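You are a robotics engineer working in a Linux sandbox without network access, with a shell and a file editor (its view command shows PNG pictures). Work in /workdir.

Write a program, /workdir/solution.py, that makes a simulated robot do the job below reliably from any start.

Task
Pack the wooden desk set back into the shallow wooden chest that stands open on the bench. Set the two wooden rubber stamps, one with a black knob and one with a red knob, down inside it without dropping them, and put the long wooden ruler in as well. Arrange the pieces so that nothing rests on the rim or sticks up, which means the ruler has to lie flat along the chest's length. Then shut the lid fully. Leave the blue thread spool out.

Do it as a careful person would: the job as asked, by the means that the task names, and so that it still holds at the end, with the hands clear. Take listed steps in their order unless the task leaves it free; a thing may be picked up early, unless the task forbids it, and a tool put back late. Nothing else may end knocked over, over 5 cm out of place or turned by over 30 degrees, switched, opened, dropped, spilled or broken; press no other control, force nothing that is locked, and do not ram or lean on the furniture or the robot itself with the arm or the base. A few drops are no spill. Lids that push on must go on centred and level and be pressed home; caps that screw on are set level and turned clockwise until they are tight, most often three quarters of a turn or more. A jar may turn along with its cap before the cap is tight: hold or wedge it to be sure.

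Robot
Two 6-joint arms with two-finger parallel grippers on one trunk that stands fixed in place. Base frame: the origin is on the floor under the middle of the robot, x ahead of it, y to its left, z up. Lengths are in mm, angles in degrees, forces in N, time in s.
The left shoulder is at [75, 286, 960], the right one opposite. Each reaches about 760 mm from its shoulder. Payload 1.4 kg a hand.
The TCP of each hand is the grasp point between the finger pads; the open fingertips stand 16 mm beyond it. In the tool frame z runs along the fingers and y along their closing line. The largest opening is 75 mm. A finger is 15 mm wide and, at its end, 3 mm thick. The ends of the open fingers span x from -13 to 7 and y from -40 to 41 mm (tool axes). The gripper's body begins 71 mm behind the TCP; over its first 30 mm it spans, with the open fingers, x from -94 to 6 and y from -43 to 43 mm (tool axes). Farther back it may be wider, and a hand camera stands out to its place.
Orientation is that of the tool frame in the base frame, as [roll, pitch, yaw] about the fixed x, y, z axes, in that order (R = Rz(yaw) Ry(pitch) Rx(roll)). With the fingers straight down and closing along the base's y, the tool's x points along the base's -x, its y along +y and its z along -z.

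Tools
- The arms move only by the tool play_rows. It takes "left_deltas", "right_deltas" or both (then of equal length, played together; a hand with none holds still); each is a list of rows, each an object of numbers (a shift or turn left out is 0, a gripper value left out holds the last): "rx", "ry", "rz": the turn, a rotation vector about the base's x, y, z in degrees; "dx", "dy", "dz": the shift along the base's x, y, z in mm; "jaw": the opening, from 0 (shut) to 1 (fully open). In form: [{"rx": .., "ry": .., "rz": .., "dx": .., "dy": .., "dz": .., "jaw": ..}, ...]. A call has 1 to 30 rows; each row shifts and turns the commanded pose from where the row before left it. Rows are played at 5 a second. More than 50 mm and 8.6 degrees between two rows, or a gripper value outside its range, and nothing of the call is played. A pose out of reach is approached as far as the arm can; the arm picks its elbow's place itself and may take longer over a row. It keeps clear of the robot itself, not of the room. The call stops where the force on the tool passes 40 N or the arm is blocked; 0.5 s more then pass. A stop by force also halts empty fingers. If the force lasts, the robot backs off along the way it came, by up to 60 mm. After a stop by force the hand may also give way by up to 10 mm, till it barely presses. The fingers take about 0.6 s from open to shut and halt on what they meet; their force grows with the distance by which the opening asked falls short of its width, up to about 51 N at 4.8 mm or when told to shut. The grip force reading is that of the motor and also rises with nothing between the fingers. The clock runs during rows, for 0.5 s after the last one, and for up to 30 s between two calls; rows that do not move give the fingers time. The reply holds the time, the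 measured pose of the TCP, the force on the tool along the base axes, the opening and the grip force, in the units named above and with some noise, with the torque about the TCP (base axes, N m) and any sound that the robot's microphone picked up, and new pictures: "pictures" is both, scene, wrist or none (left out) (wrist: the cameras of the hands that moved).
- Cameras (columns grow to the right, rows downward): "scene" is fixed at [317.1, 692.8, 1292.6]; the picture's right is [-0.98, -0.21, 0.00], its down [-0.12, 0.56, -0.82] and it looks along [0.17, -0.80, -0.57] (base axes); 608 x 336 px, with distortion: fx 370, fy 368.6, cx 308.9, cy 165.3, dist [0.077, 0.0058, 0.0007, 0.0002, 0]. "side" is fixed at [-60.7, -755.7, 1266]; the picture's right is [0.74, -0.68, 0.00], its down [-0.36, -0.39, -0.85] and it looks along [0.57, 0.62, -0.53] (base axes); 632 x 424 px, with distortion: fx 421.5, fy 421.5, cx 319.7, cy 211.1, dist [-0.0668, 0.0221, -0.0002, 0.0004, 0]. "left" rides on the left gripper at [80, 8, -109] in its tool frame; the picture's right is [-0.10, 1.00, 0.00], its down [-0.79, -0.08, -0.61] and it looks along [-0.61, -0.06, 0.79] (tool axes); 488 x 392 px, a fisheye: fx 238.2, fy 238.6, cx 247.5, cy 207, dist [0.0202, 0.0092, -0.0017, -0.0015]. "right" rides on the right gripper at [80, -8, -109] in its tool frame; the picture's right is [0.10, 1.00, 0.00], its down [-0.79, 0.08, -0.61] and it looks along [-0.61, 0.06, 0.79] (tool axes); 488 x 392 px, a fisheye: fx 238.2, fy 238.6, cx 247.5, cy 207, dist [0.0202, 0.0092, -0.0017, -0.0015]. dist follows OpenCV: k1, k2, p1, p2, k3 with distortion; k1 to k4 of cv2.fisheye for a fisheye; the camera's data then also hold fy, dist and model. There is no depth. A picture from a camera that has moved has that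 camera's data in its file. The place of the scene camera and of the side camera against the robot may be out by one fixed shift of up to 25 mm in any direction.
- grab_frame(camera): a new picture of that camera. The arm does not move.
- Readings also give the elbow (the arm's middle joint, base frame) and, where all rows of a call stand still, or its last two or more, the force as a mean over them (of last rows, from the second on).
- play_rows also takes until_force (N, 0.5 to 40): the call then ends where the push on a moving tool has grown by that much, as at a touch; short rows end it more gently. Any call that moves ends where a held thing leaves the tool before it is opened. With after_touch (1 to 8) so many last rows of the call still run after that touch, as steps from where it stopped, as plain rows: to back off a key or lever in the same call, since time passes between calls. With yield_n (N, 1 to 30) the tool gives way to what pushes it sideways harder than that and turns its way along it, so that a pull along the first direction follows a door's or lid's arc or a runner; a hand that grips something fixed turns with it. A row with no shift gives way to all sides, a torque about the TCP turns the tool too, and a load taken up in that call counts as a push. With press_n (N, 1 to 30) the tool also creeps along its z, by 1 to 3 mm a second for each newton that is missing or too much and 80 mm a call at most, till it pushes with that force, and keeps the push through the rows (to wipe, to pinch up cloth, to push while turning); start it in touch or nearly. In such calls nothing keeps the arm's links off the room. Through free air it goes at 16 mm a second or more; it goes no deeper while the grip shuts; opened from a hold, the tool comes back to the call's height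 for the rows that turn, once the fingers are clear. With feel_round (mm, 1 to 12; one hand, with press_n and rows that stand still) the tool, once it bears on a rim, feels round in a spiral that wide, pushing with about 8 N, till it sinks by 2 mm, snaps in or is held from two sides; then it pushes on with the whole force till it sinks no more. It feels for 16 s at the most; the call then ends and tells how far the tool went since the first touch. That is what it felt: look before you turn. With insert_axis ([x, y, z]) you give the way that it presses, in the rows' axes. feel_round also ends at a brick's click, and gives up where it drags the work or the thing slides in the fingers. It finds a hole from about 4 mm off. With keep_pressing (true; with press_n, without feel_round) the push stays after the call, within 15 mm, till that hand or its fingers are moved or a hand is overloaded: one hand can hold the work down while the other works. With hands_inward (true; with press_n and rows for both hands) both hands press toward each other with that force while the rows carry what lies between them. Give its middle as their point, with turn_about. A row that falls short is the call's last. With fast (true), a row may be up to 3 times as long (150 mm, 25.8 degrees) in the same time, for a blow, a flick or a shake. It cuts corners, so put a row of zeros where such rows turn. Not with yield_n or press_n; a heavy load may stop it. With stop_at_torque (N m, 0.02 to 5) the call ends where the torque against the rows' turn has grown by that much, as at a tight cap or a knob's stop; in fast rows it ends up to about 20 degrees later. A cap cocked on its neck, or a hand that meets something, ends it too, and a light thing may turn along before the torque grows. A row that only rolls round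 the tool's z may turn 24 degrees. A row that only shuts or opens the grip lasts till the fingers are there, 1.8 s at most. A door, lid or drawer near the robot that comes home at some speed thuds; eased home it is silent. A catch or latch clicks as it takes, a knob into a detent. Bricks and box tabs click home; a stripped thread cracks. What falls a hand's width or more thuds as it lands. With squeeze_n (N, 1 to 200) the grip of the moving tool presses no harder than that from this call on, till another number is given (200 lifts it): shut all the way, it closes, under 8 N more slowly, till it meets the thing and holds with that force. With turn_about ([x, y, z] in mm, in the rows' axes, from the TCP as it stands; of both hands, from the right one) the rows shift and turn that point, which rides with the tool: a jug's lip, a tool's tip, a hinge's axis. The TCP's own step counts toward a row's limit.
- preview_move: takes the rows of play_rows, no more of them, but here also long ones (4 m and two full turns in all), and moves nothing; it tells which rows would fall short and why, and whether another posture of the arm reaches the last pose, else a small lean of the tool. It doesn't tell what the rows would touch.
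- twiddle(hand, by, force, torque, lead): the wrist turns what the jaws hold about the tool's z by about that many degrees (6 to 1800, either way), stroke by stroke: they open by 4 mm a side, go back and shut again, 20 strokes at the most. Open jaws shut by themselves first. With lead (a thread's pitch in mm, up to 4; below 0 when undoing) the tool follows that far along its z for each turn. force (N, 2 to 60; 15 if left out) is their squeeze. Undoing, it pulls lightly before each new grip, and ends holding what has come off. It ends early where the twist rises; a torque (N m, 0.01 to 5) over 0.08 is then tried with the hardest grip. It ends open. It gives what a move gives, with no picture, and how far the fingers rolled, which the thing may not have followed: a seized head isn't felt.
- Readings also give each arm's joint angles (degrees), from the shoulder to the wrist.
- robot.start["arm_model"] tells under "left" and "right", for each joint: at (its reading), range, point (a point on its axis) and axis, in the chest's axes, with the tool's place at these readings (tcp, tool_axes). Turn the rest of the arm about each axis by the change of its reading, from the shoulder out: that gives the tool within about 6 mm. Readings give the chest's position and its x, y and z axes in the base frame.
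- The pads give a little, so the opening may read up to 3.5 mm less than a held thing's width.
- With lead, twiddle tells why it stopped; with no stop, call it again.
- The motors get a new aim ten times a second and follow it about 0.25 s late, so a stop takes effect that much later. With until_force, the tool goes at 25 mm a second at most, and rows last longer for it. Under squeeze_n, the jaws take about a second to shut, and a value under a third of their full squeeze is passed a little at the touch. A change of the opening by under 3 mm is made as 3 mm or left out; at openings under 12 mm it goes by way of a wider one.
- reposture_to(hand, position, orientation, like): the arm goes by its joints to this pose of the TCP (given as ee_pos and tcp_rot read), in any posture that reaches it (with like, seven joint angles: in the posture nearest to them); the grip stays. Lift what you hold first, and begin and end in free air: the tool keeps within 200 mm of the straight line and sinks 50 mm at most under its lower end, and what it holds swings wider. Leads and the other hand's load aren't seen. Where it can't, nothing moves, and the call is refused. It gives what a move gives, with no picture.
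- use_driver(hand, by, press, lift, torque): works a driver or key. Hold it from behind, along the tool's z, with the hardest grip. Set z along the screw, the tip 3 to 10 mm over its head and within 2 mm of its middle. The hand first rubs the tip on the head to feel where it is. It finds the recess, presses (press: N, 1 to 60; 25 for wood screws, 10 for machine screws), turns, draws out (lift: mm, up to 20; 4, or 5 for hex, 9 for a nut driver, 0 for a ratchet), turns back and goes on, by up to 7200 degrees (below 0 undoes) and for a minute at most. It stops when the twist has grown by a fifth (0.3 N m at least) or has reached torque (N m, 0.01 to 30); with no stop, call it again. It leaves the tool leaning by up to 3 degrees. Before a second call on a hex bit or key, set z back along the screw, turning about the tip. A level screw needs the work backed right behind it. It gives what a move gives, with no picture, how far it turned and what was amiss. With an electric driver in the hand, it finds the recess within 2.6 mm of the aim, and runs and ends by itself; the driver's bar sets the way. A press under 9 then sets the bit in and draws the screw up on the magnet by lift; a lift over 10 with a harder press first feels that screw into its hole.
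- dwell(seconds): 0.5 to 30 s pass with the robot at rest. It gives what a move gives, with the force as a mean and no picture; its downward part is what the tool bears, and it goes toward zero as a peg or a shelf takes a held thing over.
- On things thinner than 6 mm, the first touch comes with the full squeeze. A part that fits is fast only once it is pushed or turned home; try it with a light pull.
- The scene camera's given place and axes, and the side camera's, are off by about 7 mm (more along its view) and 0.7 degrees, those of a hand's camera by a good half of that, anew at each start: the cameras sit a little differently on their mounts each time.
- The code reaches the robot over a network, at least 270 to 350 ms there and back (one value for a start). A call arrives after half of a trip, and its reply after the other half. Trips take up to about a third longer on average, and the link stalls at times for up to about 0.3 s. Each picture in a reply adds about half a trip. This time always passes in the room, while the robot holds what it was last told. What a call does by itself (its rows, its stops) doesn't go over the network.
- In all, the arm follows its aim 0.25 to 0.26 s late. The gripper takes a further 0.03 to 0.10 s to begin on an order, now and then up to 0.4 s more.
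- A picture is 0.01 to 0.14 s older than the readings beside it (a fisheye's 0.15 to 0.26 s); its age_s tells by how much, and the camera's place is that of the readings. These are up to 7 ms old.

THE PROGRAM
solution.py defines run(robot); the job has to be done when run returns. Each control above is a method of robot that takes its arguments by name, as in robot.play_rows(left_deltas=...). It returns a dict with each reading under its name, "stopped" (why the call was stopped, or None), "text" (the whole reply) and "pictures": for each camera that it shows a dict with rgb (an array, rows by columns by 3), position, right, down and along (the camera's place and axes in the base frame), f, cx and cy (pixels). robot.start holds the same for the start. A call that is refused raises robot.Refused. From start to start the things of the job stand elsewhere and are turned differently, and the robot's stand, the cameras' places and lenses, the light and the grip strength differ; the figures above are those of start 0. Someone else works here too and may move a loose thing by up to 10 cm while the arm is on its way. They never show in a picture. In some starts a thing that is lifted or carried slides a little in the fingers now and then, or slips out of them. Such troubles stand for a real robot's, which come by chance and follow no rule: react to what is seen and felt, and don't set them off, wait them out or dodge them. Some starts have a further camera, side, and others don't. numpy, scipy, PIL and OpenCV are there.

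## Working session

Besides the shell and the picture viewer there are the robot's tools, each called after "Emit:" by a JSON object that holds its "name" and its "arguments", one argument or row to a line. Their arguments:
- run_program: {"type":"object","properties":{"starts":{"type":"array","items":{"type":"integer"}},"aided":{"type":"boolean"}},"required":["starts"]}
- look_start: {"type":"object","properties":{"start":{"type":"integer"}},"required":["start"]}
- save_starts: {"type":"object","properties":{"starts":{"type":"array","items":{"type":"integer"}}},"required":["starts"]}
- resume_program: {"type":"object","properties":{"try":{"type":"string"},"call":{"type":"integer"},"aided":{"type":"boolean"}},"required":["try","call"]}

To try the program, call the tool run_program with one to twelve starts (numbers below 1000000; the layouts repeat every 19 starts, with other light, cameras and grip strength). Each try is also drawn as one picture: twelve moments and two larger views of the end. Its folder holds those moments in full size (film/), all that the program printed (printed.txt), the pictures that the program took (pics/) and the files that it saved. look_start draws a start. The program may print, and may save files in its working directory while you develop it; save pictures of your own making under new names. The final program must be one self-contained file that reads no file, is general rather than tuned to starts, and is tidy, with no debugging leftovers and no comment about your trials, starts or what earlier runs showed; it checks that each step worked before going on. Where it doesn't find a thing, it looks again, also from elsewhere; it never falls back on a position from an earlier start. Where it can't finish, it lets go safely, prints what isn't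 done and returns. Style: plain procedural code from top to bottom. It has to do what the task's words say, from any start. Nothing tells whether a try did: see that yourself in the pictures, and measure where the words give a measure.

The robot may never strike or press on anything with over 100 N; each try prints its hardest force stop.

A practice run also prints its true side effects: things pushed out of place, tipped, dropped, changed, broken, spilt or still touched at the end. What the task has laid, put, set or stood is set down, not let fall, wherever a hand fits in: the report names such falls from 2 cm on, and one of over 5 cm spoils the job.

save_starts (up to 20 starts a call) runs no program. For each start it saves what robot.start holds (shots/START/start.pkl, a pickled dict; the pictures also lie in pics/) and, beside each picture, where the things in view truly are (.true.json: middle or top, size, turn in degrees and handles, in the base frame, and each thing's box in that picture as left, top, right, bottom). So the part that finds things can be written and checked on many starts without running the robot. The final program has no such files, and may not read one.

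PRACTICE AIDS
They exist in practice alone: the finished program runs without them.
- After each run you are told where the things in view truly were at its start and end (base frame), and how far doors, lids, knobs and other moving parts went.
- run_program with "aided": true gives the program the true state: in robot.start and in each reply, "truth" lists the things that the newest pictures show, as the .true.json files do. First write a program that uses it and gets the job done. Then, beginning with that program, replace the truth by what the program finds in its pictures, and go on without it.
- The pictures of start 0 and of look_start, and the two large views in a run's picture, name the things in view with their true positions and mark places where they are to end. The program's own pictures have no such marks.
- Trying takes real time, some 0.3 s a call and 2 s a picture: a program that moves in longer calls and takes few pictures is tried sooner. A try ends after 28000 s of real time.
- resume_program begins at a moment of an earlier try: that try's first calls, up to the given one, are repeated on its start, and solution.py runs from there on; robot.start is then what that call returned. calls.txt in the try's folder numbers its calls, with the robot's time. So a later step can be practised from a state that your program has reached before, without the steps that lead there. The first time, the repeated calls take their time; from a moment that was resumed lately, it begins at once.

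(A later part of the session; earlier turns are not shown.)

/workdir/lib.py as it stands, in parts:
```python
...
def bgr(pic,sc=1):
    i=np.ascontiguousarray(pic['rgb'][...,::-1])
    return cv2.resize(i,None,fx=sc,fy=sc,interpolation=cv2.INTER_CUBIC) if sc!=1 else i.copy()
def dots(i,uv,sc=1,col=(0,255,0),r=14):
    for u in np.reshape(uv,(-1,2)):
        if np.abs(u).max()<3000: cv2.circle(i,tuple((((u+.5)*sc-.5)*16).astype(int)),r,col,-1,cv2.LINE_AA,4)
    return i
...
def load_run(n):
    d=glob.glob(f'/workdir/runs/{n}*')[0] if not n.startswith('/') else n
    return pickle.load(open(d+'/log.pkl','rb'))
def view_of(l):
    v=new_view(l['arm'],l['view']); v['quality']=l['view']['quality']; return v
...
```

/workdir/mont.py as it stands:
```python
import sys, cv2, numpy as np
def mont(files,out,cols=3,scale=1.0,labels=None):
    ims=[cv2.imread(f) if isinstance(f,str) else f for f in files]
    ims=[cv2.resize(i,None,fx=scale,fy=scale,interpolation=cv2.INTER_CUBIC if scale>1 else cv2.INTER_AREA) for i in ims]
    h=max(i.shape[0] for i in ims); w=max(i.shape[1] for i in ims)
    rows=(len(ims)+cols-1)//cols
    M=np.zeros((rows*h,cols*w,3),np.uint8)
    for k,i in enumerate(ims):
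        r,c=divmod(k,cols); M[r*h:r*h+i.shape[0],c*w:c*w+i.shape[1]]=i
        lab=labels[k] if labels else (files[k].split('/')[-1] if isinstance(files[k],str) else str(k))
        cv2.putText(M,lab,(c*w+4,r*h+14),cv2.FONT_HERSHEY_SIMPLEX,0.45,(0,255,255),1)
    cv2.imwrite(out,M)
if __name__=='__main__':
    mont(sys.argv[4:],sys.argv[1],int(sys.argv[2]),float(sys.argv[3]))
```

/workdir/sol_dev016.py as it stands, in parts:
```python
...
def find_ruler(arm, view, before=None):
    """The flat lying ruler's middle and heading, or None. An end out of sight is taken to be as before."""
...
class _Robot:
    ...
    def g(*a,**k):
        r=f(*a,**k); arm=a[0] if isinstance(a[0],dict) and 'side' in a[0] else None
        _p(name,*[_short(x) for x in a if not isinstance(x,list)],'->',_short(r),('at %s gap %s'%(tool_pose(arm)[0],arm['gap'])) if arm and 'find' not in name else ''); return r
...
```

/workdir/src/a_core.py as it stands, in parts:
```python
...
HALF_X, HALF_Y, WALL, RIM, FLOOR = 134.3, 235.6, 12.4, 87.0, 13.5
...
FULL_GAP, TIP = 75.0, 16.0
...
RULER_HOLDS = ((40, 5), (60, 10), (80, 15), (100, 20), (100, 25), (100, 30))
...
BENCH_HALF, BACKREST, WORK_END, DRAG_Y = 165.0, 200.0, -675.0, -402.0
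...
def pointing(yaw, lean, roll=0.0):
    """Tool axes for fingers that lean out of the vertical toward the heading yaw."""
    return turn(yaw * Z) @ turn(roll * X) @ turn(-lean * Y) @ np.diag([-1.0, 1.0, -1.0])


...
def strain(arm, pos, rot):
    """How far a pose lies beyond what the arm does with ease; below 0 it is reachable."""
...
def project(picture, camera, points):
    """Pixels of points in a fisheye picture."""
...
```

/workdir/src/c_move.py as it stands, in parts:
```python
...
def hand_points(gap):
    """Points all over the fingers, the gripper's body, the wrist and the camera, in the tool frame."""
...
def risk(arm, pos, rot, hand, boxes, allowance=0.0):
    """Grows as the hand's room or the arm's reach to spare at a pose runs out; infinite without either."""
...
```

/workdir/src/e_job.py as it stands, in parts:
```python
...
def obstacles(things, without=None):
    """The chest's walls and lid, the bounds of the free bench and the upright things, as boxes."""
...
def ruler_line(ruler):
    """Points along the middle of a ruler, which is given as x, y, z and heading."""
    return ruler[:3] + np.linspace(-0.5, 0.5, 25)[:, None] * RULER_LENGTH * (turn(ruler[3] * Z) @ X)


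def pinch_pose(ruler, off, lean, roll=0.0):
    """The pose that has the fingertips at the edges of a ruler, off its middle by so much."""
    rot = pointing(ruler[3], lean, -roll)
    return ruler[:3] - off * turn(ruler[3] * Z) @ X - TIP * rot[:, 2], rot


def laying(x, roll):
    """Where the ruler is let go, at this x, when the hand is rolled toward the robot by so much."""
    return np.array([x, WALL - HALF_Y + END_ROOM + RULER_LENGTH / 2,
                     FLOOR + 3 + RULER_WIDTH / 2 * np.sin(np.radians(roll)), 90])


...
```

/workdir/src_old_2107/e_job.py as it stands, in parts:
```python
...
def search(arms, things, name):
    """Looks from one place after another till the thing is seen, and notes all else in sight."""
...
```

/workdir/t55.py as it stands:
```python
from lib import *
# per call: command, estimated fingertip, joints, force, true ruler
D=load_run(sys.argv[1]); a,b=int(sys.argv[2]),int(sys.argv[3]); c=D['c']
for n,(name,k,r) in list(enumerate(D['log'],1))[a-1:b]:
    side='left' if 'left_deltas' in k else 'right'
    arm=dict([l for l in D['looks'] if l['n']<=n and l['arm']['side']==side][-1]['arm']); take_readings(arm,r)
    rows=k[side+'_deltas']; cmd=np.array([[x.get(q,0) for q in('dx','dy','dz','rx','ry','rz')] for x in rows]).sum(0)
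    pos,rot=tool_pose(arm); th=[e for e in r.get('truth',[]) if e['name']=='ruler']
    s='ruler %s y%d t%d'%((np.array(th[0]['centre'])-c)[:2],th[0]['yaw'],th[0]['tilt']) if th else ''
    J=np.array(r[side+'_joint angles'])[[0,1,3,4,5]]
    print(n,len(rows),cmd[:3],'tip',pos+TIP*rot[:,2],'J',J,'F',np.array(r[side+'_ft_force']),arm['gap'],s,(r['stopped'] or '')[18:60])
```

```bash
cd /workdir && sed -n 76,135p runs/019_start129/trace.txt | cut -c1-220; sed -n 100,125p runs/019_start126/trace.txt | cut -c1-220
```

```text
[64 113.0] find_stamp right 0.56/0.63 red [  55.  -160.    13.5] -> [  54.4 -160.    16.2] 
[64 113.0] plan_ruler right  -> ([  -1.  -430.5    0.    90. ],(40,5),-48,0) at [  51.7 -161.5  165.6] gap 56.4
[67 121.3]     go [  -1.  -471.9  175. ] True calls 1 err [0.7 1.6 5.5] [ 0.5 -0.3 -0.1]
[68 123.1]     go [  -1.  -471.9   85.9] True calls 1 err [1.8 0.8 5.3] [ 0.2  0.1 -0. ]
[69 124.2]   look#17 right [   1.1 -470.8   91.3] q 0.00 inn [0.3 0.3 0.1] gap 53.5 bl(56,-69,12 y-94 t0) re(55,-161,12 y-93 t0) ru(0,-425,0 y-90 t0) lid 92.0
[69 124.2] find_ruler right 1.60/0.00 [  -1.  -430.5    0.    90. ] -> [   0.  -430.5    0.    90. ] 
[70 127.5] MOVED ruler [   0. -425.] [ -17. -480.] -90.0
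[70 127.5]     go [  -0.  -471.9   29.9] True calls 1 err [-1.4  0.   0.5] [-0.2  0.3  0. ]
[71 128.6]   look#18 right [  -1.4 -471.9   30.5] q 0.00 inn [ 0.  -0.1 -0. ] gap 53.5 bl(56,-69,12 y-94 t0) re(55,-161,12 y-93 t0) ru(-17,-480,0 y-90 t0) lid 92.0
[71 128.6] find_ruler right 0.98/0.00 [   0.  -430.5    0.    90. ] -> [ -16.  -430.5    0.    90. ] 
[75 134.1]     go [ -16.  -471.9   29.9] True calls 4 err [ 0.6 -1.1  0.8] [-0.2 -0.3  0. ]
[76 135.2]   look#19 right [ -15.3 -473.    30.9] q 0.00 inn [0.1 0.  0.1] gap 53.5 bl(56,-69,12 y-94 t0) re(55,-161,12 y-93 t0) ru(-17,-480,0 y-90 t0) lid 92.0
[76 135.2] find_ruler right 1.35/0.00 [ -16.  -430.5    0.    90. ] -> [ -16.  -430.5    0.    90. ] 
[76 135.2] hover_over_ruler right   -> True at [ -15.3 -473.    30.9] gap 53.5
[79 141.2] pinch_ruler right  (40,5) -> True at [  -8.7 -474.9   17.6] gap 32.9
[82 148.9]     go [-48.  -71.6 175. ] True calls 1 err [4.1 3.9 8.7] [ 0.8 -0.9  0.4]
[83 150.3]     go [-48.  -71.6 142.4] True calls 1 err [-1.9 -4.1 -1.7] [-0.4  0.3  0. ]
[84 151.4]   look#20 right [-49.5 -75.1 140.5] q 0.72 inn [ 0.4  0.6 -0.2] gap 32.9 bl(56,-69,12 y-94 t0) re(55,-161,12 y-93 t0) ru(-50,-84,122 y-91 t0) lid 92.0
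[85 153.8]     go [-48.  -71.6  92.4] True calls 1 err [ 0.9 -0.1  2.7] [-0.4  0.1 -0.3]
[90 161.8] STOP in row 2 (right hand): the arm was blocked; the commanded pose is now the measured bl(56,-69,12 y-94 t0) re(55,-161,12 y-93 t0) ru(-43,-87,12 y-91 t15) lid 92.0
[91 163.4]     go [-48.  -96.6  46.4] False calls 6 err [ 6.6 18.1 19.5] [ 2.1  0.7 -0.8]
[93 166.5]     go [-48.  -71.6 175. ] True calls 1 err [-2.1 -5.  -1.5] [-0.5  0.3  0.2]
[95 168.9]     go [-48.  -71.6 142.4] True calls 2 err [0.7 1.6 0.2] [ 0.2 -0.2 -0.1]
[96 169.9]   look#21 right [-46.8 -69.9 142.5] q 0.74 inn [ 0.6  0.1 -0.2] gap 32.9 bl(56,-69,12 y-94 t0) re(55,-161,12 y-93 t0) ru(-46,-79,83 y-91 t17) lid 92.0
[97 172.2]     go [-48.  -71.6  92.4] True calls 1 err [2.7 2.2 1.3] [-0.2 -0.2 -0.2]
[103 180.6] STOP in row 1 (right hand): the arm was blocked; the commanded pose is now the measured bl(56,-69,12 y-94 t0) re(55,-161,12 y-93 t0) ru(-44,-88,12 y-90 t15) lid 92.0
[104 182.2]     go [-48.  -96.6  46.4] False calls 7 err [ 8.7 18.9 18.6] [2.  0.1 0. ]
[106 185.3]     go [-48.  -71.6 175. ] True calls 1 err [-2.  -3.5 -2.3] [-0.2  0.5  0.3]
[108 187.6]     go [-48.  -71.6 142.4] True calls 2 err [ 1.3  1.9 -0.5] [-0.1  0.   0.1]
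[109 188.7]   look#22 right [-46.5 -69.2 142. ] q 0.75 inn [0.2 0.4 0. ] gap 32.9 bl(56,-69,12 y-94 t0) re(55,-161,12 y-93 t0) ru(-46,-79,83 y-91 t17) lid 92.0
[110 191.1]     go [-48.  -71.6  92.4] True calls 1 err [-2.4 -0.8  0.7] [-0.2  0.1  0. ]
[116 199.3] STOP in row 2 (right hand): the arm was blocked; the commanded pose is now the measured bl(56,-69,12 y-94 t0) re(55,-161,12 y-93 t0) ru(-46,-91,12 y-91 t15) lid 92.0
[117 201.0]     go [-48.  -96.6  46.4] False calls 7 err [ 8.3 15.4 18.8] [ 1.4  0.  -0.3]
[119 206.3]     go [  -8.7 -474.9  175. ] True calls 1 err [1.6 0.3 4.4] [ 0.1 -0.2  0.2]
[120 208.3]     go [  -8.7 -474.9   77.6] True calls 1 err [-0.5  0.6  3.7] [ 0.1 -0.3  0.3]
[123 212.3]     go [  -8.7 -474.9   29.6] True calls 3 err [ 2.4  0.6 -0.4] [ 0.1 -0.5 -0.2]
[124 213.9] lower right [  -8.7 -474.9   17.6] R -> None at [ -10.7 -474.2   17. ] gap 32.9
[124 213.9] carry  right [-48.  -96.6  32.4] R ((0,25,110),(0,25,60),(0,0,14)) -> None 
[127 219.3]   look#23 right [ -22.3 -473.   164.6] q 0.82 inn [-0.3 -0.  -0. ] gap 44.0 bl(56,-69,12 y-94 t0) re(55,-161,12 y-93 t0) ru(-17,-480,0 y-91 t0) lid 92.0
[127 219.3] find_ruler right 1.23/0.00 [-48.  -55.2  16.5  90. ] -> [ -16.9 -486.3    0.    88.7] 
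[127 219.3] plan_ruler right  -> ([ -16.9 -486.3    0.    88.7],(40,5),-48,0) at [ -22.3 -473.   164.6] gap 44.0
[130 225.2]     go [ -17.9 -527.7  175. ] True calls 1 err [ 7.4 -3.1  6.6] [-0.8 -1.  -0.2]
[131 227.0]     go [ -17.9 -527.7   85.9] True calls 1 err [-4.8  0.8 -0.2] [ 0.2  0.4 -0. ]
[132 228.1]   look#24 right [ -21.7 -527.3   85.9] q 0.00 inn [ 1.  -0.4  0.2] gap 54.0 bl(56,-69,12 y-94 t0) re(55,-161,12 y-93 t0) ru(-17,-480,0 y-91 t0) lid 92.0
[132 228.1] find_ruler right 1.49/0.00 [ -16.9 -486.3    0.    88.7] -> [ -17.  -486.3    0.    88.7] 
[135 233.1]     go [ -18.  -527.7   29.9] True calls 3 err [ 0.5 -0.4 -1.1] [ 0.2 -0.1 -0.1]
[136 234.1]   look#25 right [ -17.6 -528.1   28.8] q 0.00 inn [-0.1  0.  -0.1] gap 54.0 bl(56,-69,12 y-94 t0) re(55,-161,12 y-93 t0) ru(-17,-480,0 y-91 t0) lid 92.0
[136 234.1] find_ruler right 1.25/0.00 [ -17.  -486.3    0.    88.7] -> [ -16.  -486.4    0.    88.7] 
[136 234.1] hover_over_ruler right   -> True at [ -17.6 -528.1   28.8] gap 54.0
[139 240.7] pinch_ruler right  (40,5) -> True at [ -11.1 -530.4   16.7] gap 33.2
[142 248.6]     go [-48.  -71.6 175. ] True calls 1 err [ 0.2 -1.4  7.9] [ 0.5 -0.7  0.1]
[143 250.1]     go [-48.  -71.6 142.4] True calls 1 err [-0.2 -1.  -0.9] [-0.3  0.3  0. ]
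[144 251.2]   look#26 right [-47.1 -72.6 141.3] q 0.73 inn [ 1.1  0.1 -0.3] gap 32.9 bl(56,-69,12 y-94 t0) re(55,-161,12 y-93 t0) ru(-49,-26,121 y-89 t1) lid 92.0
[145 253.4]     go [-48.  -71.6  92.4] True calls 1 err [ 0.  -0.2  2.5] [-0.2  0.3  0. ]
[146 255.3]     go [-48.  -96.6  46.4] True calls 1 err [-0.7  2.  -1.1] [-0.3  0.1 -0.2]
[147 256.9] lower right [-48.  -96.6  32.4] R -> None at [-46.9 -97.3  29.7] gap 32.9
[147 256.9] carry  right [-48.  -96.6  32.4] R ((0,25,110),(0,25,60),(0,0,14)) -> None 
[150 262.0]   look#27 right [ -49.2 -101.3  166.4] q 0.69 inn [-1.1 -0.8  0.2] gap 44.0 bl(56,-69,12 y-94 t0) re(55,-161,12 y-93 t0) ru(-47,-51,12 y-90 t0) lid 92.0
[150 262.0] find_ruler right 1.39/0.00 [-48.  -55.2  16.5  90. ] -> [-46.  -49.2  13.5  90. ] 
[152 267.0]     go [  12. -100.  210.] True calls 1 err [ 1.2  6.2 10. ] [ 0.5 -0.8  0.4]
[83 158.2] find_stamp right 0.62/0.62 red [  57.3 -161.9   14. ] -> [  56.2 -164.    15.2] 
[83 158.2] find_ruler right 1.27/0.62 [-48.1 -48.2  13.5  90.6] -> [-45.4 -45.1  13.5  91.7] 
[83 158.2] plan_fork  -> (left,R,150.0) 
[84 162.8]     go [-156.6 -416.8  524.1] True calls 1 err [-0.8 -1.2 -9. ] [-0.3  1.1 -1. ]
[86 167.8]     go [ 90.7 144.5 410.6] True calls 1 err [-0.1  2.7  4.8] [-0.4 -0.6  0.2]
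[86 167.8]     go [ 90.7 144.5 410.6] True calls 0 err [-0.1  2.7  4.8] [-0.4 -0.6  0.2]
[87 168.8]   look#22 left [ 89.3 148.3 414.8] q 0.77 inn [-1.3  1.1 -0.7] gap 74.9 bl(55,-71,12 y-65 t0) re(55,-161,12 y-96 t0) ru(-49,-48,12 y-89 t0) lid 92.0
[88 170.6]     go [140.7 144.5 410.6] True calls 1 err [-0.8 -0.7  0.7] [ 0.3 -0.8  0.1]
[88 170.6]     go [140.7 144.5 410.6] True calls 0 err [-0.8 -0.7  0.7] [ 0.3 -0.8  0.1]
[89 171.7]   look#23 left [138.6 143.3 411.8] q 0.74 inn [-1.3 -0.6  0.5] gap 74.9 bl(55,-71,12 y-65 t0) re(55,-161,12 y-96 t0) ru(-49,-48,12 y-89 t0) lid 92.0
[90 173.7]     go [150.7 144.5 375.6] True calls 1 err [-0.8 -0.5 -2.2] [ 0.6  0.7 -0. ]
[92 176.5]     go [150.7 144.5 340.6] True calls 2 err [-1.5  0.9 -3.5] [-0.2  0.  -0.2]
[92 176.5] straddle_lid left R 150.0 -> True at [149.2 145.4 337.1] gap 74.9
[127 228.1] STOP in row 23 (left hand): the force on the tool passed its limit at 40 N (the reading bl(55,-71,12 y-65 t0) re(55,-161,12 y-96 t0) ru(-49,-48,12 y-89 t0) lid -0.0
[129 231.7] lower_lid left R 150.0 -> None at [-121.5  151.3  183. ] gap 73.4
[131 238.3]     go [-91.4 150.3 185.8] True calls 1 err [-0.8 -0.6 -0.2] [ 0.5  0.2 -0.1]
[131 238.3]     go [-91.4 150.3 185.8] True calls 0 err [-0.8 -0.6 -0.2] [ 0.5  0.2 -0.1]
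[133 243.6] press_lid left 150.0 -> 0.9 at [-88.8 149.  173. ] gap 20.5
[134 246.2]     go [-162.   248.8  525.8] True calls 1 err [-2.5 -4.5 -1. ] [-0.6  0.5  0.2]
[134 246.2] END bl(55,-71,12 y-65 t0) re(55,-161,12 y-96 t0) ru(-49,-48,12 y-89 t0) lid -0.0
```

```bash
cd /workdir && cat > t56.py <<'EOF'
from lib import *
for run in sys.argv[1:]:
    D=load_run(run); arm=[l for l in D['looks'] if l['arm']['side']=='right'][-1]['arm']
    things=dict(black=np.array([55.,160,FLOOR]),red=np.array([55.,-160,FLOOR]),spool=np.array([-100.,-565,0]))
    boxes=obstacles(things); hand=hand_points(62); narrow=hand_points(44)
    print(run,D['c'],'err',arm['errors'][:9],'base',arm['base']+arm['errors'][6:9])
    for hold in RULER_HOLDS:
        pr,x,roll=min((risk(arm,*pinch_pose(laying(x,roll),*hold,roll),narrow,boxes)+roll/15+x/50,x,roll) for x in range(-60,-15,4) for roll in range(0,31,5))
        print(hold,'put %.1f'%pr,x,roll,'strain put %.1f'%strain(arm,*pinch_pose(laying(x,roll),*hold,roll)),'| pinch strain',[(h,[int(strain(arm,*pinch_pose(np.array([x,DRAG_Y,0,h]),*hold))) for x in(-60,-40,-20,0)]) for h in(90,82)])
    for lean in(25,32,38,44):
        rot=pointing(0,lean); print('lean',lean,[(x,int(strain(arm,np.array([x,-425,0])-TIP*rot[:,2],rot))) for x in(0,24,50,75,100)])
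EOF
python t56.py 019_start125 019_start124 019_start127 019_start117
```

```text
019_start125 [540. 185. 455.] err [   0.4   -0.     0.8   -7.4   -0.8    1.5 -564.5 -196.9 -447.3] base [-504.4 -496.9  512.7]
(40, 5) put inf -60 0 strain put 136.1 | pinch strain [(90, [-2, 13, 31, 48]), (82, [-4, 11, 28, 46])]
(60, 10) put inf -60 0 strain put 108.9 | pinch strain [(90, [-7, 8, 25, 43]), (82, [-14, 1, 18, 36])]
(80, 15) put inf -60 0 strain put 84.1 | pinch strain [(90, [-9, 7, 24, 42]), (82, [-21, -4, 12, 29])]
(100, 20) put 61.1 -28 30 strain put 8.7 | pinch strain [(90, [-6, 10, 27, 44]), (82, [-23, -6, 9, 26])]
(100, 25) put 19.0 -20 30 strain put 6.2 | pinch strain [(90, [-2, 13, 31, 48]), (82, [-22, -6, 10, 27])]
(100, 30) put 17.6 -40 20 strain put 4.1 | pinch strain [(90, [2, 19, 36, 53]), (82, [-19, -3, 12, 29])]
lean 25 [(0, -5), (24, 13), (50, 35), (75, 57), (100, 79)]
lean 32 [(0, -24), (24, -5), (50, 15), (75, 36), (100, 57)]
lean 38 [(0, -37), (24, -18), (50, 1), (75, 21), (100, 42)]
lean 44 [(0, -46), (24, -28), (50, -8), (75, 10), (100, 30)]
019_start124 [540. 185. 455.] err [   0.1    0.1    0.6   -0.5   -0.3   -0.6 -535.4 -188.9 -452. ] base [-475.2 -488.8  508. ]
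(40, 5) put inf -60 0 strain put 109.6 | pinch strain [(90, [-30, -13, 3, 19]), (82, [-32, -15, 0, 17])]
(60, 10) put inf -60 0 strain put 81.9 | pinch strain [(90, [-35, -18, -1, 15]), (82, [-42, -25, -8, 8])]
(80, 15) put 23.1 -24 30 strain put 7.4 | pinch strain [(90, [-36, -19, -2, 14]), (82, [-48, -31, -14, 2])]
(100, 20) put 7.7 -20 25 strain put -3.4 | pinch strain [(90, [-32, -15, 1, 17]), (82, [-49, -33, -16, 0])]
(100, 25) put 6.6 -28 20 strain put -7.4 | pinch strain [(90, [-28, -11, 5, 21]), (82, [-47, -31, -15, 1])]
(100, 30) put 7.5 -44 10 strain put -2.1 | pinch strain [(90, [-21, -5, 10, 27]), (82, [-44, -28, -12, 4])]
lean 25 [(0, -33), (24, -13), (50, 7), (75, 28), (100, 50)]
lean 32 [(0, -52), (24, -32), (50, -11), (75, 8), (100, 29)]
lean 38 [(0, -64), (24, -45), (50, -25), (75, -5), (100, 14)]
lean 44 [(0, -71), (24, -54), (50, -35), (75, -15), (100, 3)]
019_start127 [540.  85. 455.] err [   0.1    0.5    0.2   -2.3   -0.8   -1.9 -544.8  -90.4 -447.8] base [-485.  -390.5  512.3]
(40, 5) put 17.3 -24 30 strain put 5.7 | pinch strain [(90, [-24, -7, 9, 27]), (82, [-26, -9, 7, 24])]
(60, 10) put 8.1 -20 25 strain put -5.7 | pinch strain [(90, [-21, -4, 12, 30]), (82, [-28, -11, 5, 22])]
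(80, 15) put 5.8 -32 15 strain put -10.0 | pinch strain [(90, [-13, 3, 19, 37]), (82, [-25, -9, 7, 24])]
(100, 20) put 4.1 -36 10 strain put -14.7 | pinch strain [(90, [-1, 14, 31, 47]), (82, [-18, -2, 13, 30])]
(100, 25) put 3.9 -44 5 strain put -11.2 | pinch strain [(90, [7, 23, 39, 55]), (82, [-12, 3, 19, 35])]
(100, 30) put 5.2 -56 0 strain put -8.7 | pinch strain [(90, [17, 33, 49, 65]), (82, [-4, 10, 26, 42])]
lean 25 [(0, -26), (24, -6), (50, 15), (75, 37), (100, 58)]
lean 32 [(0, -45), (24, -26), (50, -4), (75, 16), (100, 37)]
lean 38 [(0, -57), (24, -38), (50, -18), (75, 2), (100, 22)]
lean 44 [(0, -65), (24, -47), (50, -28), (75, -8), (100, 11)]
019_start117 [540.  85. 455.] err [   0.3    0.3    0.3   -3.     0.2    3.6 -548.5  -90.6 -447.9] base [-488.5 -390.8  512.2]
(40, 5) put 23.0 -28 30 strain put 5.5 | pinch strain [(90, [-21, -4, 12, 29]), (82, [-23, -6, 10, 27])]
(60, 10) put 8.1 -20 25 strain put -3.1 | pinch strain [(90, [-18, -1, 15, 33]), (82, [-25, -8, 8, 25])]
(80, 15) put 5.8 -32 15 strain put -7.2 | pinch strain [(90, [-10, 6, 22, 39]), (82, [-22, -6, 10, 27])]
(100, 20) put 4.1 -36 10 strain put -11.8 | pinch strain [(90, [1, 17, 33, 50]), (82, [-15, 0, 16, 32])]
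(100, 25) put 4.4 -44 5 strain put -8.2 | pinch strain [(90, [9, 25, 42, 58]), (82, [-9, 5, 21, 38])]
(100, 30) put 5.2 -56 0 strain put -5.7 | pinch strain [(90, [19, 35, 51, 68]), (82, [-1, 13, 28, 44])]
lean 25 [(0, -23), (24, -3), (50, 18), (75, 39), (100, 61)]
lean 32 [(0, -42), (24, -23), (50, -1), (75, 19), (100, 40)]
lean 38 [(0, -54), (24, -36), (50, -15), (75, 4), (100, 25)]
lean 44 [(0, -63), (24, -45), (50, -25), (75, -5), (100, 14)]
```

```bash
cd /workdir && python t55.py 019_start126 116 130 | cut -c1-200; python t55.py 019_start130 120 132 | cut -c1-200; python - <<'EOF'
from lib import *
D=load_run('019_start126'); print(D['log'][126][2]['text'])
EOF
```

```text
116 1 [0 0 0] tip [-89.3 150.  183.8] J [ 41.1  60.2 135.9 -31.9 127.2] F [-1.5  1.   1.2] 51.8 ruler [-49. -48.] y-89 t0 
117 1 [0 0 0] tip [-88.8 150.3 182.9] J [ 41.1  60.6 135.9 -32.6 127.5] F [-1.3 -0.2  1.5] 59.0 ruler [-49. -48.] y-89 t0 
118 3 [ -5.6  -0.5 -26.5] tip [-96.8 151.3 155.6] J [ 42.2  67.4 132.6 -34.4 128. ] F [-2.1  0.6  2.4] 59.0 ruler [-49. -48.] y-89 t0 
119 1 [0 0 0] tip [-96.8 151.3 155.6] J [ 42.2  67.4 132.6 -34.4 128. ] F [-1.9  0.2  1.8] 59.0 ruler [-49. -48.] y-89 t0 
120 1 [0 0 0] tip [-96.  150.9 155.2] J [ 42.3  67.8 132.5 -34.9 128.3] F [-1.2 -0.1  0.1] 67.3 ruler [-49. -48.] y-89 t0 
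121 3 [ -1.1  -0.9 -24. ] tip [-100.   151.7  131.2] J [ 42.8  73.6 129.3 -37.  128.4] F [-2.6 -0.9  0.1] 67.3 ruler [-49. -48.] y-89 t0 
122 1 [0 0 0] tip [-100.   151.7  131.2] J [ 42.8  73.6 129.3 -37.  128.4] F [-2.6  0.1 -0.1] 67.3 ruler [-49. -48.] y-89 t0 
123 1 [0 0 0] tip [-99.  150.9 131.1] J [ 42.8  73.7 129.3 -37.5 128.5] F [-1.7  0.3 -0.8] 73.8 ruler [-49. -48.] y-89 t0 
124 2 [  2.3  -0.8 -16.8] tip [-100.3  152.   114.8] J [ 42.7  77.4 126.6 -38.3 128.3] F [-4.1 -0.8  1.7] 73.8 ruler [-49. -48.] y-89 t0 
125 1 [0 0 0] tip [-100.3  151.9  114.8] J [ 42.7  77.4 126.6 -38.3 128.3] F [-4.1  0.   2.2] 73.8 ruler [-49. -48.] y-89 t0 
126 2 [ 1.3 -1.8 -1.6] tip [-100.2  151.7  114.9] J [ 43.   77.6 126.4 -38.  128.8] F [-4.8 -0.4  5.1] 73.8 ruler [-49. -48.] y-89 t0 
127 29 [-42.7  -0.5  -3.6] tip [-118.2  146.9  116. ] J [ 47.6  78.6 128.1 -39.  131.1] F [-0.5  1.7  1.6] 73.4 ruler [-49. -48.] y-89 t0 (left hand): the force on the tool passed 
128 4 [0. 0. 0.] tip [-118.1  146.8  116. ] J [ 47.6  78.6 128.1 -39.  131.1] F [-0.1  0.2  1.4] 73.4 ruler [-49. -48.] y-89 t0 
129 6 [ 9.2  8.4 56.1] tip [-118.4  156.8  168.3] J [ 36.2  57.8 127.2  -3.8 112.2] F [-0.5 -0.2 -4.5] 73.4 ruler [-49. -48.] y-89 t0 
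130 2 [0 0 0] tip [-117.6  156.6  168.3] J [ 36.1  57.9 127.2  -3.8 112.2] F [-1.5  0.1 -1.9] 20.5 ruler [-49. -48.] y-89 t0 
120 1 [0 0 0] tip [-97.7 150.3 157. ] J [ 43.1  70.2 130.7 -36.1 132.7] F [-0.9 -0.3  1.6] 54.7 ruler [-45. -47.] y-90 t0 
121 1 [0 0 0] tip [-97.4 150.7 156.8] J [ 43.2  70.4 130.4 -35.9 133.1] F [-1.7  0.7  1.6] 61.9 ruler [-45. -47.] y-90 t0 
122 3 [ -1.7  -0.5 -24.9] tip [-102.1  151.2  131.1] J [ 43.8  76.5 126.7 -37.4 133.2] F [-1.   0.8  0.5] 62.0 ruler [-45. -47.] y-90 t0 
123 1 [0 0 0] tip [-102.   151.2  131.2] J [ 43.8  76.5 126.7 -37.4 133.2] F [-1.5  0.8  0.9] 62.0 ruler [-45. -47.] y-90 t0 
124 1 [0 0 0] tip [-101.8  150.9  130.9] J [ 43.8  76.5 126.7 -37.5 133.2] F [-1.6  0.4 -0.3] 67.2 ruler [-45. -47.] y-90 t0 
125 2 [  2.3  -0.7 -16.2] tip [-102.9  151.5  114.5] J [ 43.8  80.2 124.  -38.4 133. ] F [-2.8 -0.5  2.4] 67.2 ruler [-45. -47.] y-90 t0 
126 1 [0 0 0] tip [-102.8  151.4  114.5] J [ 43.8  80.2 124.  -38.4 133. ] F [-3.2 -0.4  1.9] 67.2 ruler [-45. -47.] y-90 t0 
127 2 [-0.3 -1.3 -1.5] tip [-103.   151.3  114.6] J [ 44.   80.5 124.  -38.9 133.5] F [-2.8 -0.2  3.2] 67.2 ruler [-45. -47.] y-90 t0 
128 28 [-41.1   0.2  -2.2] tip [-129.7  142.3  116.4] J [ 50.8  81.5 126.5 -39.6 136.9] F [1.2 0.2 0.7] 67.0 ruler [-45. -47.] y-90 t0 
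129 6 [20.8 12.7 55.6] tip [-120.9  161.3  170.3] J [ 37.1  59.5 126.6  -4.1 117.5] F [-0.2  0.  -3.1] 67.0 ruler [-45. -47.] y-90 t0 
130 2 [0 0 0] tip [-120.6  160.4  169.9] J [ 37.1  59.4 126.7  -4.2 117.1] F [-0.4 -1.  -2.9] 20.0 ruler [-45. -47.] y-90 t0 
131 12 [28.  -1.1 -1.4] tip [-89.6 149.6 168.8] J [ 14.3  54.5 117.1   5.2  91.3] F [ 2.6 -0.9 -4.2] 20.0 ruler [-45. -47.] y-90 t0 
132 14 [ -0.8   0.6 -80.9] tip [-88.2 148.9 112.8] J [ 14.   66.6 110.1   0.9  90.8] F [-4.9  0.8 22.8] 19.9 ruler [-45. -47.] y-90 t0 
t: 228.1
left_ee_pos: [309.9, 220.0, 582.7]
left_tcp_rot: [139.4, -14.2, 102.8]
left_ft_force: [-0.5, 1.7, 1.6]
left_wrist_torque: [0.02, 0.02, 0.0]
left_finger_gap: 73.4
left_grasp_force: 0.1
left_joint angles: [47.6, 78.6, 0.0, 128.1, -39.0, 131.1, -39.6]
left_elbow: [248.0, 94.0, 1012.0]
right_ee_pos: [280.8, -331.8, 972.3]
right_tcp_rot: [-179.6, -0.6, 179.0]
right_ft_force: [0.4, 0.2, -0.9]
right_wrist_torque: [-0.03, 0.01, -0.01]
right_finger_gap: 43.9
right_grasp_force: 0.0
right_joint angles: [-6.7, -0.6, 0.0, 107.0, 74.1, 90.4, -5.7]
right_elbow: [77.1, -302.2, 1223.9]
left joints allow a turn about the tool's z of: [30.0, -120.0]
chest position: [0.1, 0.1, 959.8]
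chest axes: [[1.0, 0.0, 0.0], [0.0, 1.0, 0.0], [0.0, 0.0, 1.0]]
stops so far: 1, the hardest at 40 N
stopped in row 23 (left hand): the force on the tool passed its limit at 40 N (the readings are from after the stop); the commanded pose is now the measured one
```

```bash
cd /workdir && cat > t57.py <<'EOF'
import re,glob,numpy as np
np.set_printoptions(linewidth=200,suppress=True,precision=1)
rows={'pinch':[], 'drag':[]}
for f in sorted(glob.glob('runs/01[469]_*/trace.txt')):
    L=open(f).read().split('\n'); last=None; moved=False
    for l in L:
        if 'MOVED ruler' in l: moved=True
        m=re.search(r'look#\d+ right \[(.*?)\].*gap ([\d.]+)',l)
        if m: last=(np.array(m.group(1).split(),float),float(m.group(2)))
        m=re.search(r'find_ruler right \S+ \[(.*?)\] -> \[(.*?)\]',l)
        if m and last and last[0][2]<45:
            a,b=(np.array(g.split(),float) for g in m.groups())
            if not moved: rows['drag' if last[1]>70 else 'pinch'].append(np.abs(b-a)[[0,1,3]])
        if 'find_ruler' in l: moved=False
for k,v in rows.items():
    v=np.array(v); print(k,len(v)); print(np.sort(v,0)[-8:].T)
EOF
python t57.py
```

```text
pinch 44
[[  1.1   1.6   2.    2.2   2.7   2.7  13.4  13.6]
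 [  2.    3.    3.    8.   88.8 107.4 128.5 130.8]
 [  0.3   0.3   0.3   0.4   0.4   0.4   0.4   0.7]]
drag 35
[[ 1.1  1.1  1.1  1.2  1.4  2.1  2.6  3. ]
 [ 1.   1.1  2.   2.   2.   2.   2.8 77.3]
 [ 0.3  0.3  0.3  0.3  0.3  0.4  0.4  0.4]]
```

```bash
cd /workdir && cat >> t57.py <<'EOF'
for f in sorted(glob.glob('runs/01[469]_*/trace.txt')):
    L=open(f).read().split('\n'); last=None; moved=False
    for l in L:
        if 'MOVED ruler' in l: moved=True
        m=re.search(r'look#\d+ right \[(.*?)\].*gap ([\d.]+)',l)
        if m: last=l
        m=re.search(r'find_ruler right \S+ \[(.*?)\] -> (\[(.*?)\]|None)',l)
        if m and last and float(re.search(r'\[(.*?)\] q',last[8:].split('right')[-1]).group(1).split()[2])<100:
            if m.group(3) is None: print(f[5:17],last[:200],'\n   ',l); continue
            a,b=(np.array(g.split(),float) for g in (m.group(1),m.group(3)))
            if not moved and np.abs(a-b).max()>7: print(f[5:17],re.sub(r'bl\(.*?\) re\(.*?\)','',last)[:150],'\n   ',l)
        if 'find_ruler' in l: moved=False
EOF
python t57.py | tail -n +9
```

```text
014_start105 [184 326.1]   look#42 right [ -40.3 -514.    28.9] q 0.85 inn [ 0.1 -0.1  0.1] gap 53.2  ru(-40,-404,0 y-89 t0) lid 92.0 
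    [184 326.1] find_ruler right 0.94/0.00 [ -40.5 -408.1    0.    91. ] -> [ -38.3 -515.5    0.    91.3] 
016_start119 [81 145.4]   look#20 right [  48.9 -533.1   87.4] q 0.00 inn [0.1 0.  0.1] gap 75.1  ru(62,-416,0 y-91 t0) lid 92.0 CHEST [ 4. -2.] -89.0 
    [81 145.4] find_ruler right 1.26/0.00 [  56.2 -531.8    0.    88.6] -> [  63.1 -421.9    0.    89. ] 
016_start120 [77 150.5]   look#21 right [  19.8 -443.2   29.1] q 0.00 inn [1.2 0.1 0.1] gap 55.0  ru(22,-396,0 y-96 t0) lid 92.0 
    [77 150.5] find_ruler right 0.70/0.00 [  21.3 -402.1    0.    84.3] -> [   7.9 -532.9    0.    84. ] 
016_start120 [86 166.2]   look#23 right [  16.9 -458.4   86.4] q 0.00 inn [0.4 0.  0.1] gap 55.0  ru(22,-396,0 y-96 t0) lid 92.0 
    [86 166.2] find_ruler right 0.60/0.00 [  19.5 -416.4    0.    84. ] -> [  21.8 -403.6    0.    84. ] 
016_start120 [89 171.2]   look#24 right [  19.1 -445.1   29.7] q 0.00 inn [-0.1  0.1  0. ] gap 55.0  ru(22,-396,0 y-96 t0) lid 92.0 
    [89 171.2] find_ruler right 0.71/0.00 [  21.8 -403.6    0.    84. ] -> [   8.2 -532.1    0.    84. ] 
016_start120 [98 186.6]   look#26 right [  19.  -458.4   87.4] q 0.00 inn [-0.6  0.6 -0.9] gap 55.0  ru(22,-396,0 y-96 t0) lid 92.0 
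    [98 186.6] find_ruler right 0.63/0.00 [  20.5 -415.7    0.    84. ] -> [  21.5 -405.8    0.    83.7] 
016_start124 [131 234.9]   look#28 right [  -6.3 -427.6   31.1] q 0.68 inn [-0.1 -0.2 -0. ] gap 74.9 bl(62,69,12 y-79 t0) re(58,159,12 y-50 t0) ru(84,-442,0 y-88 t0) lid 92.0 
    [131 234.9] find_ruler right 0.08/0.00 [  -0.  -427.2    0.    90.6] -> None 
016_start124 [142 255.0]   look#31 right [  75.1 -444.1   27.5] q 0.77 inn [0.4 0.3 0.4] gap 74.9 bl(62,69,12 y-79 t0) re(58,159,12 y-50 t0) ru(84,-442,0 y-88 t0) lid 92.0 
    [142 255.0] find_ruler right 0.01/0.00 [  84.7 -443.     0.    93. ] -> None 
016_start124 [157 278.7]   look#34 right [  72.3 -442.2   28.6] q 0.76 inn [ 0.3 -0.3  0.4] gap 74.9 bl(62,69,12 y-79 t0) re(58,159,12 y-50 t0) ru(84,-442,0 y-88 t0) lid 92.0 
    [157 278.7] find_ruler right 0.00/0.00 [  84.  -442.1    0.    92.7] -> None 
016_start124 [170 304.0]   look#38 right [  71.9 -447.2   26.8] q 0.79 inn [-1.5 -0.1 -1.3] gap 74.9 bl(62,69,12 y-79 t0) re(58,159,12 y-50 t0) ru(84,-442,0 y-88 t0) lid 92.0 
    [170 304.0] find_ruler right 0.00/0.00 [  83.8 -445.9    0.    92.3] -> None 
016_start124 [180 322.8]   look#41 right [  71.7 -442.2   26.2] q 0.77 inn [-1.3  0.  -1. ] gap 74.9 bl(62,69,12 y-79 t0) re(58,159,12 y-50 t0) ru(84,-442,0 y-88 t0) lid 92.0 
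    [180 322.8] find_ruler right 0.00/0.00 [  83.8 -442.9    0.    92.6] -> None 
016_start124 [190 341.3]   look#44 right [  73.6 -445.1   29.3] q 0.77 inn [ 0.  -0.1  0.1] gap 74.9 bl(62,69,12 y-79 t0) re(58,159,12 y-50 t0) ru(84,-442,0 y-88 t0) lid 92.0 
    [190 341.3] find_ruler right 0.00/0.00 [  83.9 -443.8    0.    92.6] -> None 
016_start124 [200 359.6]   look#47 right [  72.3 -441.8   28.3] q 0.78 inn [0.2 0.2 0.1] gap 74.9 bl(62,69,12 y-79 t0) re(58,159,12 y-50 t0) ru(84,-442,0 y-88 t0) lid 92.0 
    [200 359.6] find_ruler right 0.00/0.00 [  83.8 -441.8    0.    92.6] -> None 
016_start124 [211 379.0]   look#50 right [  73.5 -445.    28.7] q 0.75 inn [ 0.  -0.1  0.1] gap 74.9 bl(62,69,12 y-79 t0) re(58,159,12 y-50 t0) ru(84,-442,0 y-88 t0) lid 92.0 
    [211 379.0] find_ruler right 0.01/0.00 [  83.9 -443.8    0.    92.6] -> None 
016_start124 [222 398.3]   look#53 right [  70.4 -442.1   26.7] q 0.77 inn [-1.2  0.1 -0.9] gap 74.9 bl(62,69,12 y-79 t0) re(58,159,12 y-50 t0) ru(84,-442,0 y-88 t0) lid 92.0 
    [222 398.3] find_ruler right 0.00/0.00 [  82.8 -441.8    0.    92.6] -> None 
016_start124 [233 417.5]   look#56 right [  73.9 -442.9   28.2] q 0.76 inn [-0.3  0.5 -0.3] gap 74.9 bl(62,69,12 y-79 t0) re(58,159,12 y-50 t0) ru(84,-442,0 y-88 t0) lid 92.0 
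    [233 417.5] find_ruler right 0.00/0.00 [  83.9 -442.7    0.    92.6] -> None 
016_start125 [104 185.0]   look#23 right [ -12.5 -430.8   31.7] q 0.00 inn [ 0.1 -0.   0.1] gap 75.1 bl(66,-71,12 y-75 t0) re(59,69,12 y-76 t0) ru(88,-460,0 y-91 t0) lid 92.0 
    [104 185.0] find_ruler right 0.01/0.00 [  -5.  -431.8    0.    90.3] -> None 
016_start125 [114 203.7]   look#26 right [  79.4 -467.7   34.8] q 0.45 inn [-3.7 -0.5 -3.2] gap 75.1 bl(66,-71,12 y-75 t0) re(59,69,12 y-76 t0) ru(88,-460,0 y-91 t0) lid 92.0 
    [114 203.7] find_ruler right 0.21/0.00 [  83.  -466.9    0.    89. ] -> None 
016_start125 [130 232.2]   look#30 right [  72.7 -466.3   29.6] q 0.45 inn [ 3.  -0.6  2.2] gap 75.1 bl(66,-71,12 y-75 t0) re(59,69,12 y-76 t0) ru(88,-460,0 y-91 t0) lid 92.0 
    [130 232.2] find_ruler right 0.00/0.00 [  83.  -465.5    0.    89. ] -> None 
016_start125 [147 262.0]   look#34 right [  73.4 -466.4   30.8] q 0.45 inn [0.1 0.  0.1] gap 75.1 bl(66,-71,12 y-75 t0) re(59,69,12 y-76 t0) ru(88,-460,0 y-91 t0) lid 92.0 
    [147 262.0] find_ruler right 0.01/0.00 [  81.9 -466.5    0.    89. ] -> None 
016_start125 [163 290.0]   look#38 right [  70.5 -465.    29. ] q 0.42 inn [-0.1  0.4 -0.2] gap 75.1 bl(66,-71,12 y-75 t0) re(59,69,12 y-76 t0) ru(88,-460,0 y-91 t0) lid 92.0 
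    [163 290.0] find_ruler right 0.01/0.00 [  81.  -465.5    0.    89. ] -> None 
016_start125 [190 334.6]   look#43 right [  64.6 -465.8   23.1] q 0.42 inn [1.4 0.2 1.1] gap 75.1 bl(66,-71,12 y-75 t0) re(59,69,12 y-76 t0) ru(88,-460,0 y-91 t0) lid 92.0 
    [190 334.6] find_ruler right 0.00/0.00 [  81.  -464.4    0.    89.3] -> None 
016_start125 [214 377.1]   look#48 right [  70.6 -465.6   31. ] q 0.45 inn [ 0.9 -0.2  1.3] gap 75.1 bl(66,-71,12 y-75 t0) re(59,69,12 y-76 t0) ru(88,-460,0 y-91 t0) lid 92.0 
    [214 377.1] find_ruler right 0.01/0.00 [  81.  -465.6    0.    89. ] -> None 
016_start125 [224 393.4]   look#50 right [  90.  -466.6   81.4] q 0.62 inn [-0.2  0.1  0. ] gap 75.1  ru(88,-460,0 y-91 t0) lid 92.0 
    [224 393.4] find_ruler right 1.06/0.00 [ 103.  -466.6    0.    89. ] -> [  83.  -466.7    0.    89. ] 
016_start125 [228 399.3]   look#51 right [  72.  -466.4   31.2] q 0.44 inn [ 0.8 -0.3  0.9] gap 75.1 bl(66,-71,12 y-75 t0) re(59,69,12 y-76 t0) ru(88,-460,0 y-91 t0) lid 92.0 
    [228 399.3] find_ruler right 0.02/0.00 [  83.  -466.7    0.    89. ] -> None 
016_start126 [70 127.0]   look#17 right [  -1.9 -489.7   86.1] q 0.00 inn [-0.1 -0.5 -0.1] gap 53.3  ru(0,-425,0 y-90 t0) lid 92.0 CHEST [ 5. -2.] -89.0 
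    [70 127.0] find_ruler right 1.43/0.00 [  -1.  -427.9    0.    90. ] -> [  -0.1 -439.     0.    89.7] 
016_start126 [73 132.1]   look#18 right [   0.9 -502.3   29.7] q 0.00 inn [-0.2 -0.  -0.1] gap 53.3  ru(0,-425,0 y-90 t0) lid 92.0 CHEST [ 5. -2.] -89.0 
    [73 132.1] find_ruler right 1.26/0.00 [  -0.1 -439.     0.    89.7] -> [   0.  -431.     0.    89.7] 
016_start126 [98 171.7]   look#22 right [  30.1 -498.3   30.3] q 0.00 inn [ 0.4  0.  -0.1] gap 54.0  ru(26,-426,0 y-89 t0) lid 92.0 CHEST [ 5. -2.] -89.0 
    [98 171.7] find_ruler right 0.82/0.00 [  26.3 -435.1    0.    91.7] -> [  29.  -523.9    0.    91.6] 
019_start117 [95 174.5]   look#23 right [  -8.8 -429.9   30.2] q 0.79 inn [-0.1 -0.1  0.1] gap 74.7 bl(57,-160,12 y-91 t0) re(57,156,12 y-3 t0) ru(86,-452,0 y-94 t0) lid 92.0 
    [95 174.5] find_ruler right 0.06/0.00 [  -1.  -429.5    0.    90.3] -> None 
019_start125 [162 286.2]   look#36 right [ -45.7 -409.6   31.6] q 0.69 inn [-0.   0.1 -0.1] gap 75.1  ru(-38,-404,0 y-93 t0) lid 92.0 
    [162 286.2] find_ruler right 0.71/0.00 [ -39.6 -410.     0.    86.6] -> [ -37.  -332.7    0.    86.7] 
```

```bash
cd /workdir && cat > t58.py <<'EOF'
from lib import *
ims=[]
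for run,k,before in (('016_start120',21,[21.3,-402.1,0,84.3]),('016_start120',23,[19.5,-416.4,0,84]),('016_start126',22,[26.3,-435.1,0,91.7]),('019_start125',36,[-39.6,-410,0,86.6]),('014_start105',42,[-40.5,-408.1,0,91]),('019_start129',18,[0,-430.5,0,90])):
    l=load_run(run)['looks'][k]; v=view_of(l); r=find_ruler(l['arm'],v,np.array(before)); print(run,k,r,v.get('dbg'),l['truth']['ruler'])
    i=bgr(v,1)
    if r is not None: dots(i,project(v,v['camera'],ruler_line(r)+3*Z),1,r=24)
    ims.append(i)
cv2.imwrite('v/a.png',np.vstack([np.hstack(ims[:3]),np.hstack(ims[3:])]))
EOF
python t58.py
```

```text
016_start120 21 [   7.9 -532.9    0.    84. ] 0.702696 {'p': array([  22., -396.,    1.]), 'yaw': -96.0, 'tilt': 0, 'foot': 0.0}
016_start120 23 [  21.8 -403.6    0.    84. ] 0.5992873 {'p': array([  22., -396.,    1.]), 'yaw': -96.0, 'tilt': 0, 'foot': 0.0}
016_start126 22 [  29.  -523.9    0.    91.6] 0.82278615 {'p': array([  26., -426.,    1.]), 'yaw': -89.0, 'tilt': 0, 'foot': 0.0}
019_start125 36 [ -37.  -332.7    0.    86.7] 0.7090381 {'p': array([ -38., -404.,    1.]), 'yaw': -93.0, 'tilt': 0, 'foot': 0.0}
014_start105 42 [ -38.3 -515.5    0.    91.3] 0.9352767 {'p': array([ -40., -404.,    1.]), 'yaw': -89.0, 'tilt': 0, 'foot': 0.0}
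019_start129 18 [ -16.  -430.5    0.    90. ] 0.9801518 {'p': array([ -17., -480.,    1.]), 'yaw': -90.0, 'tilt': 0, 'foot': 0.0}
```

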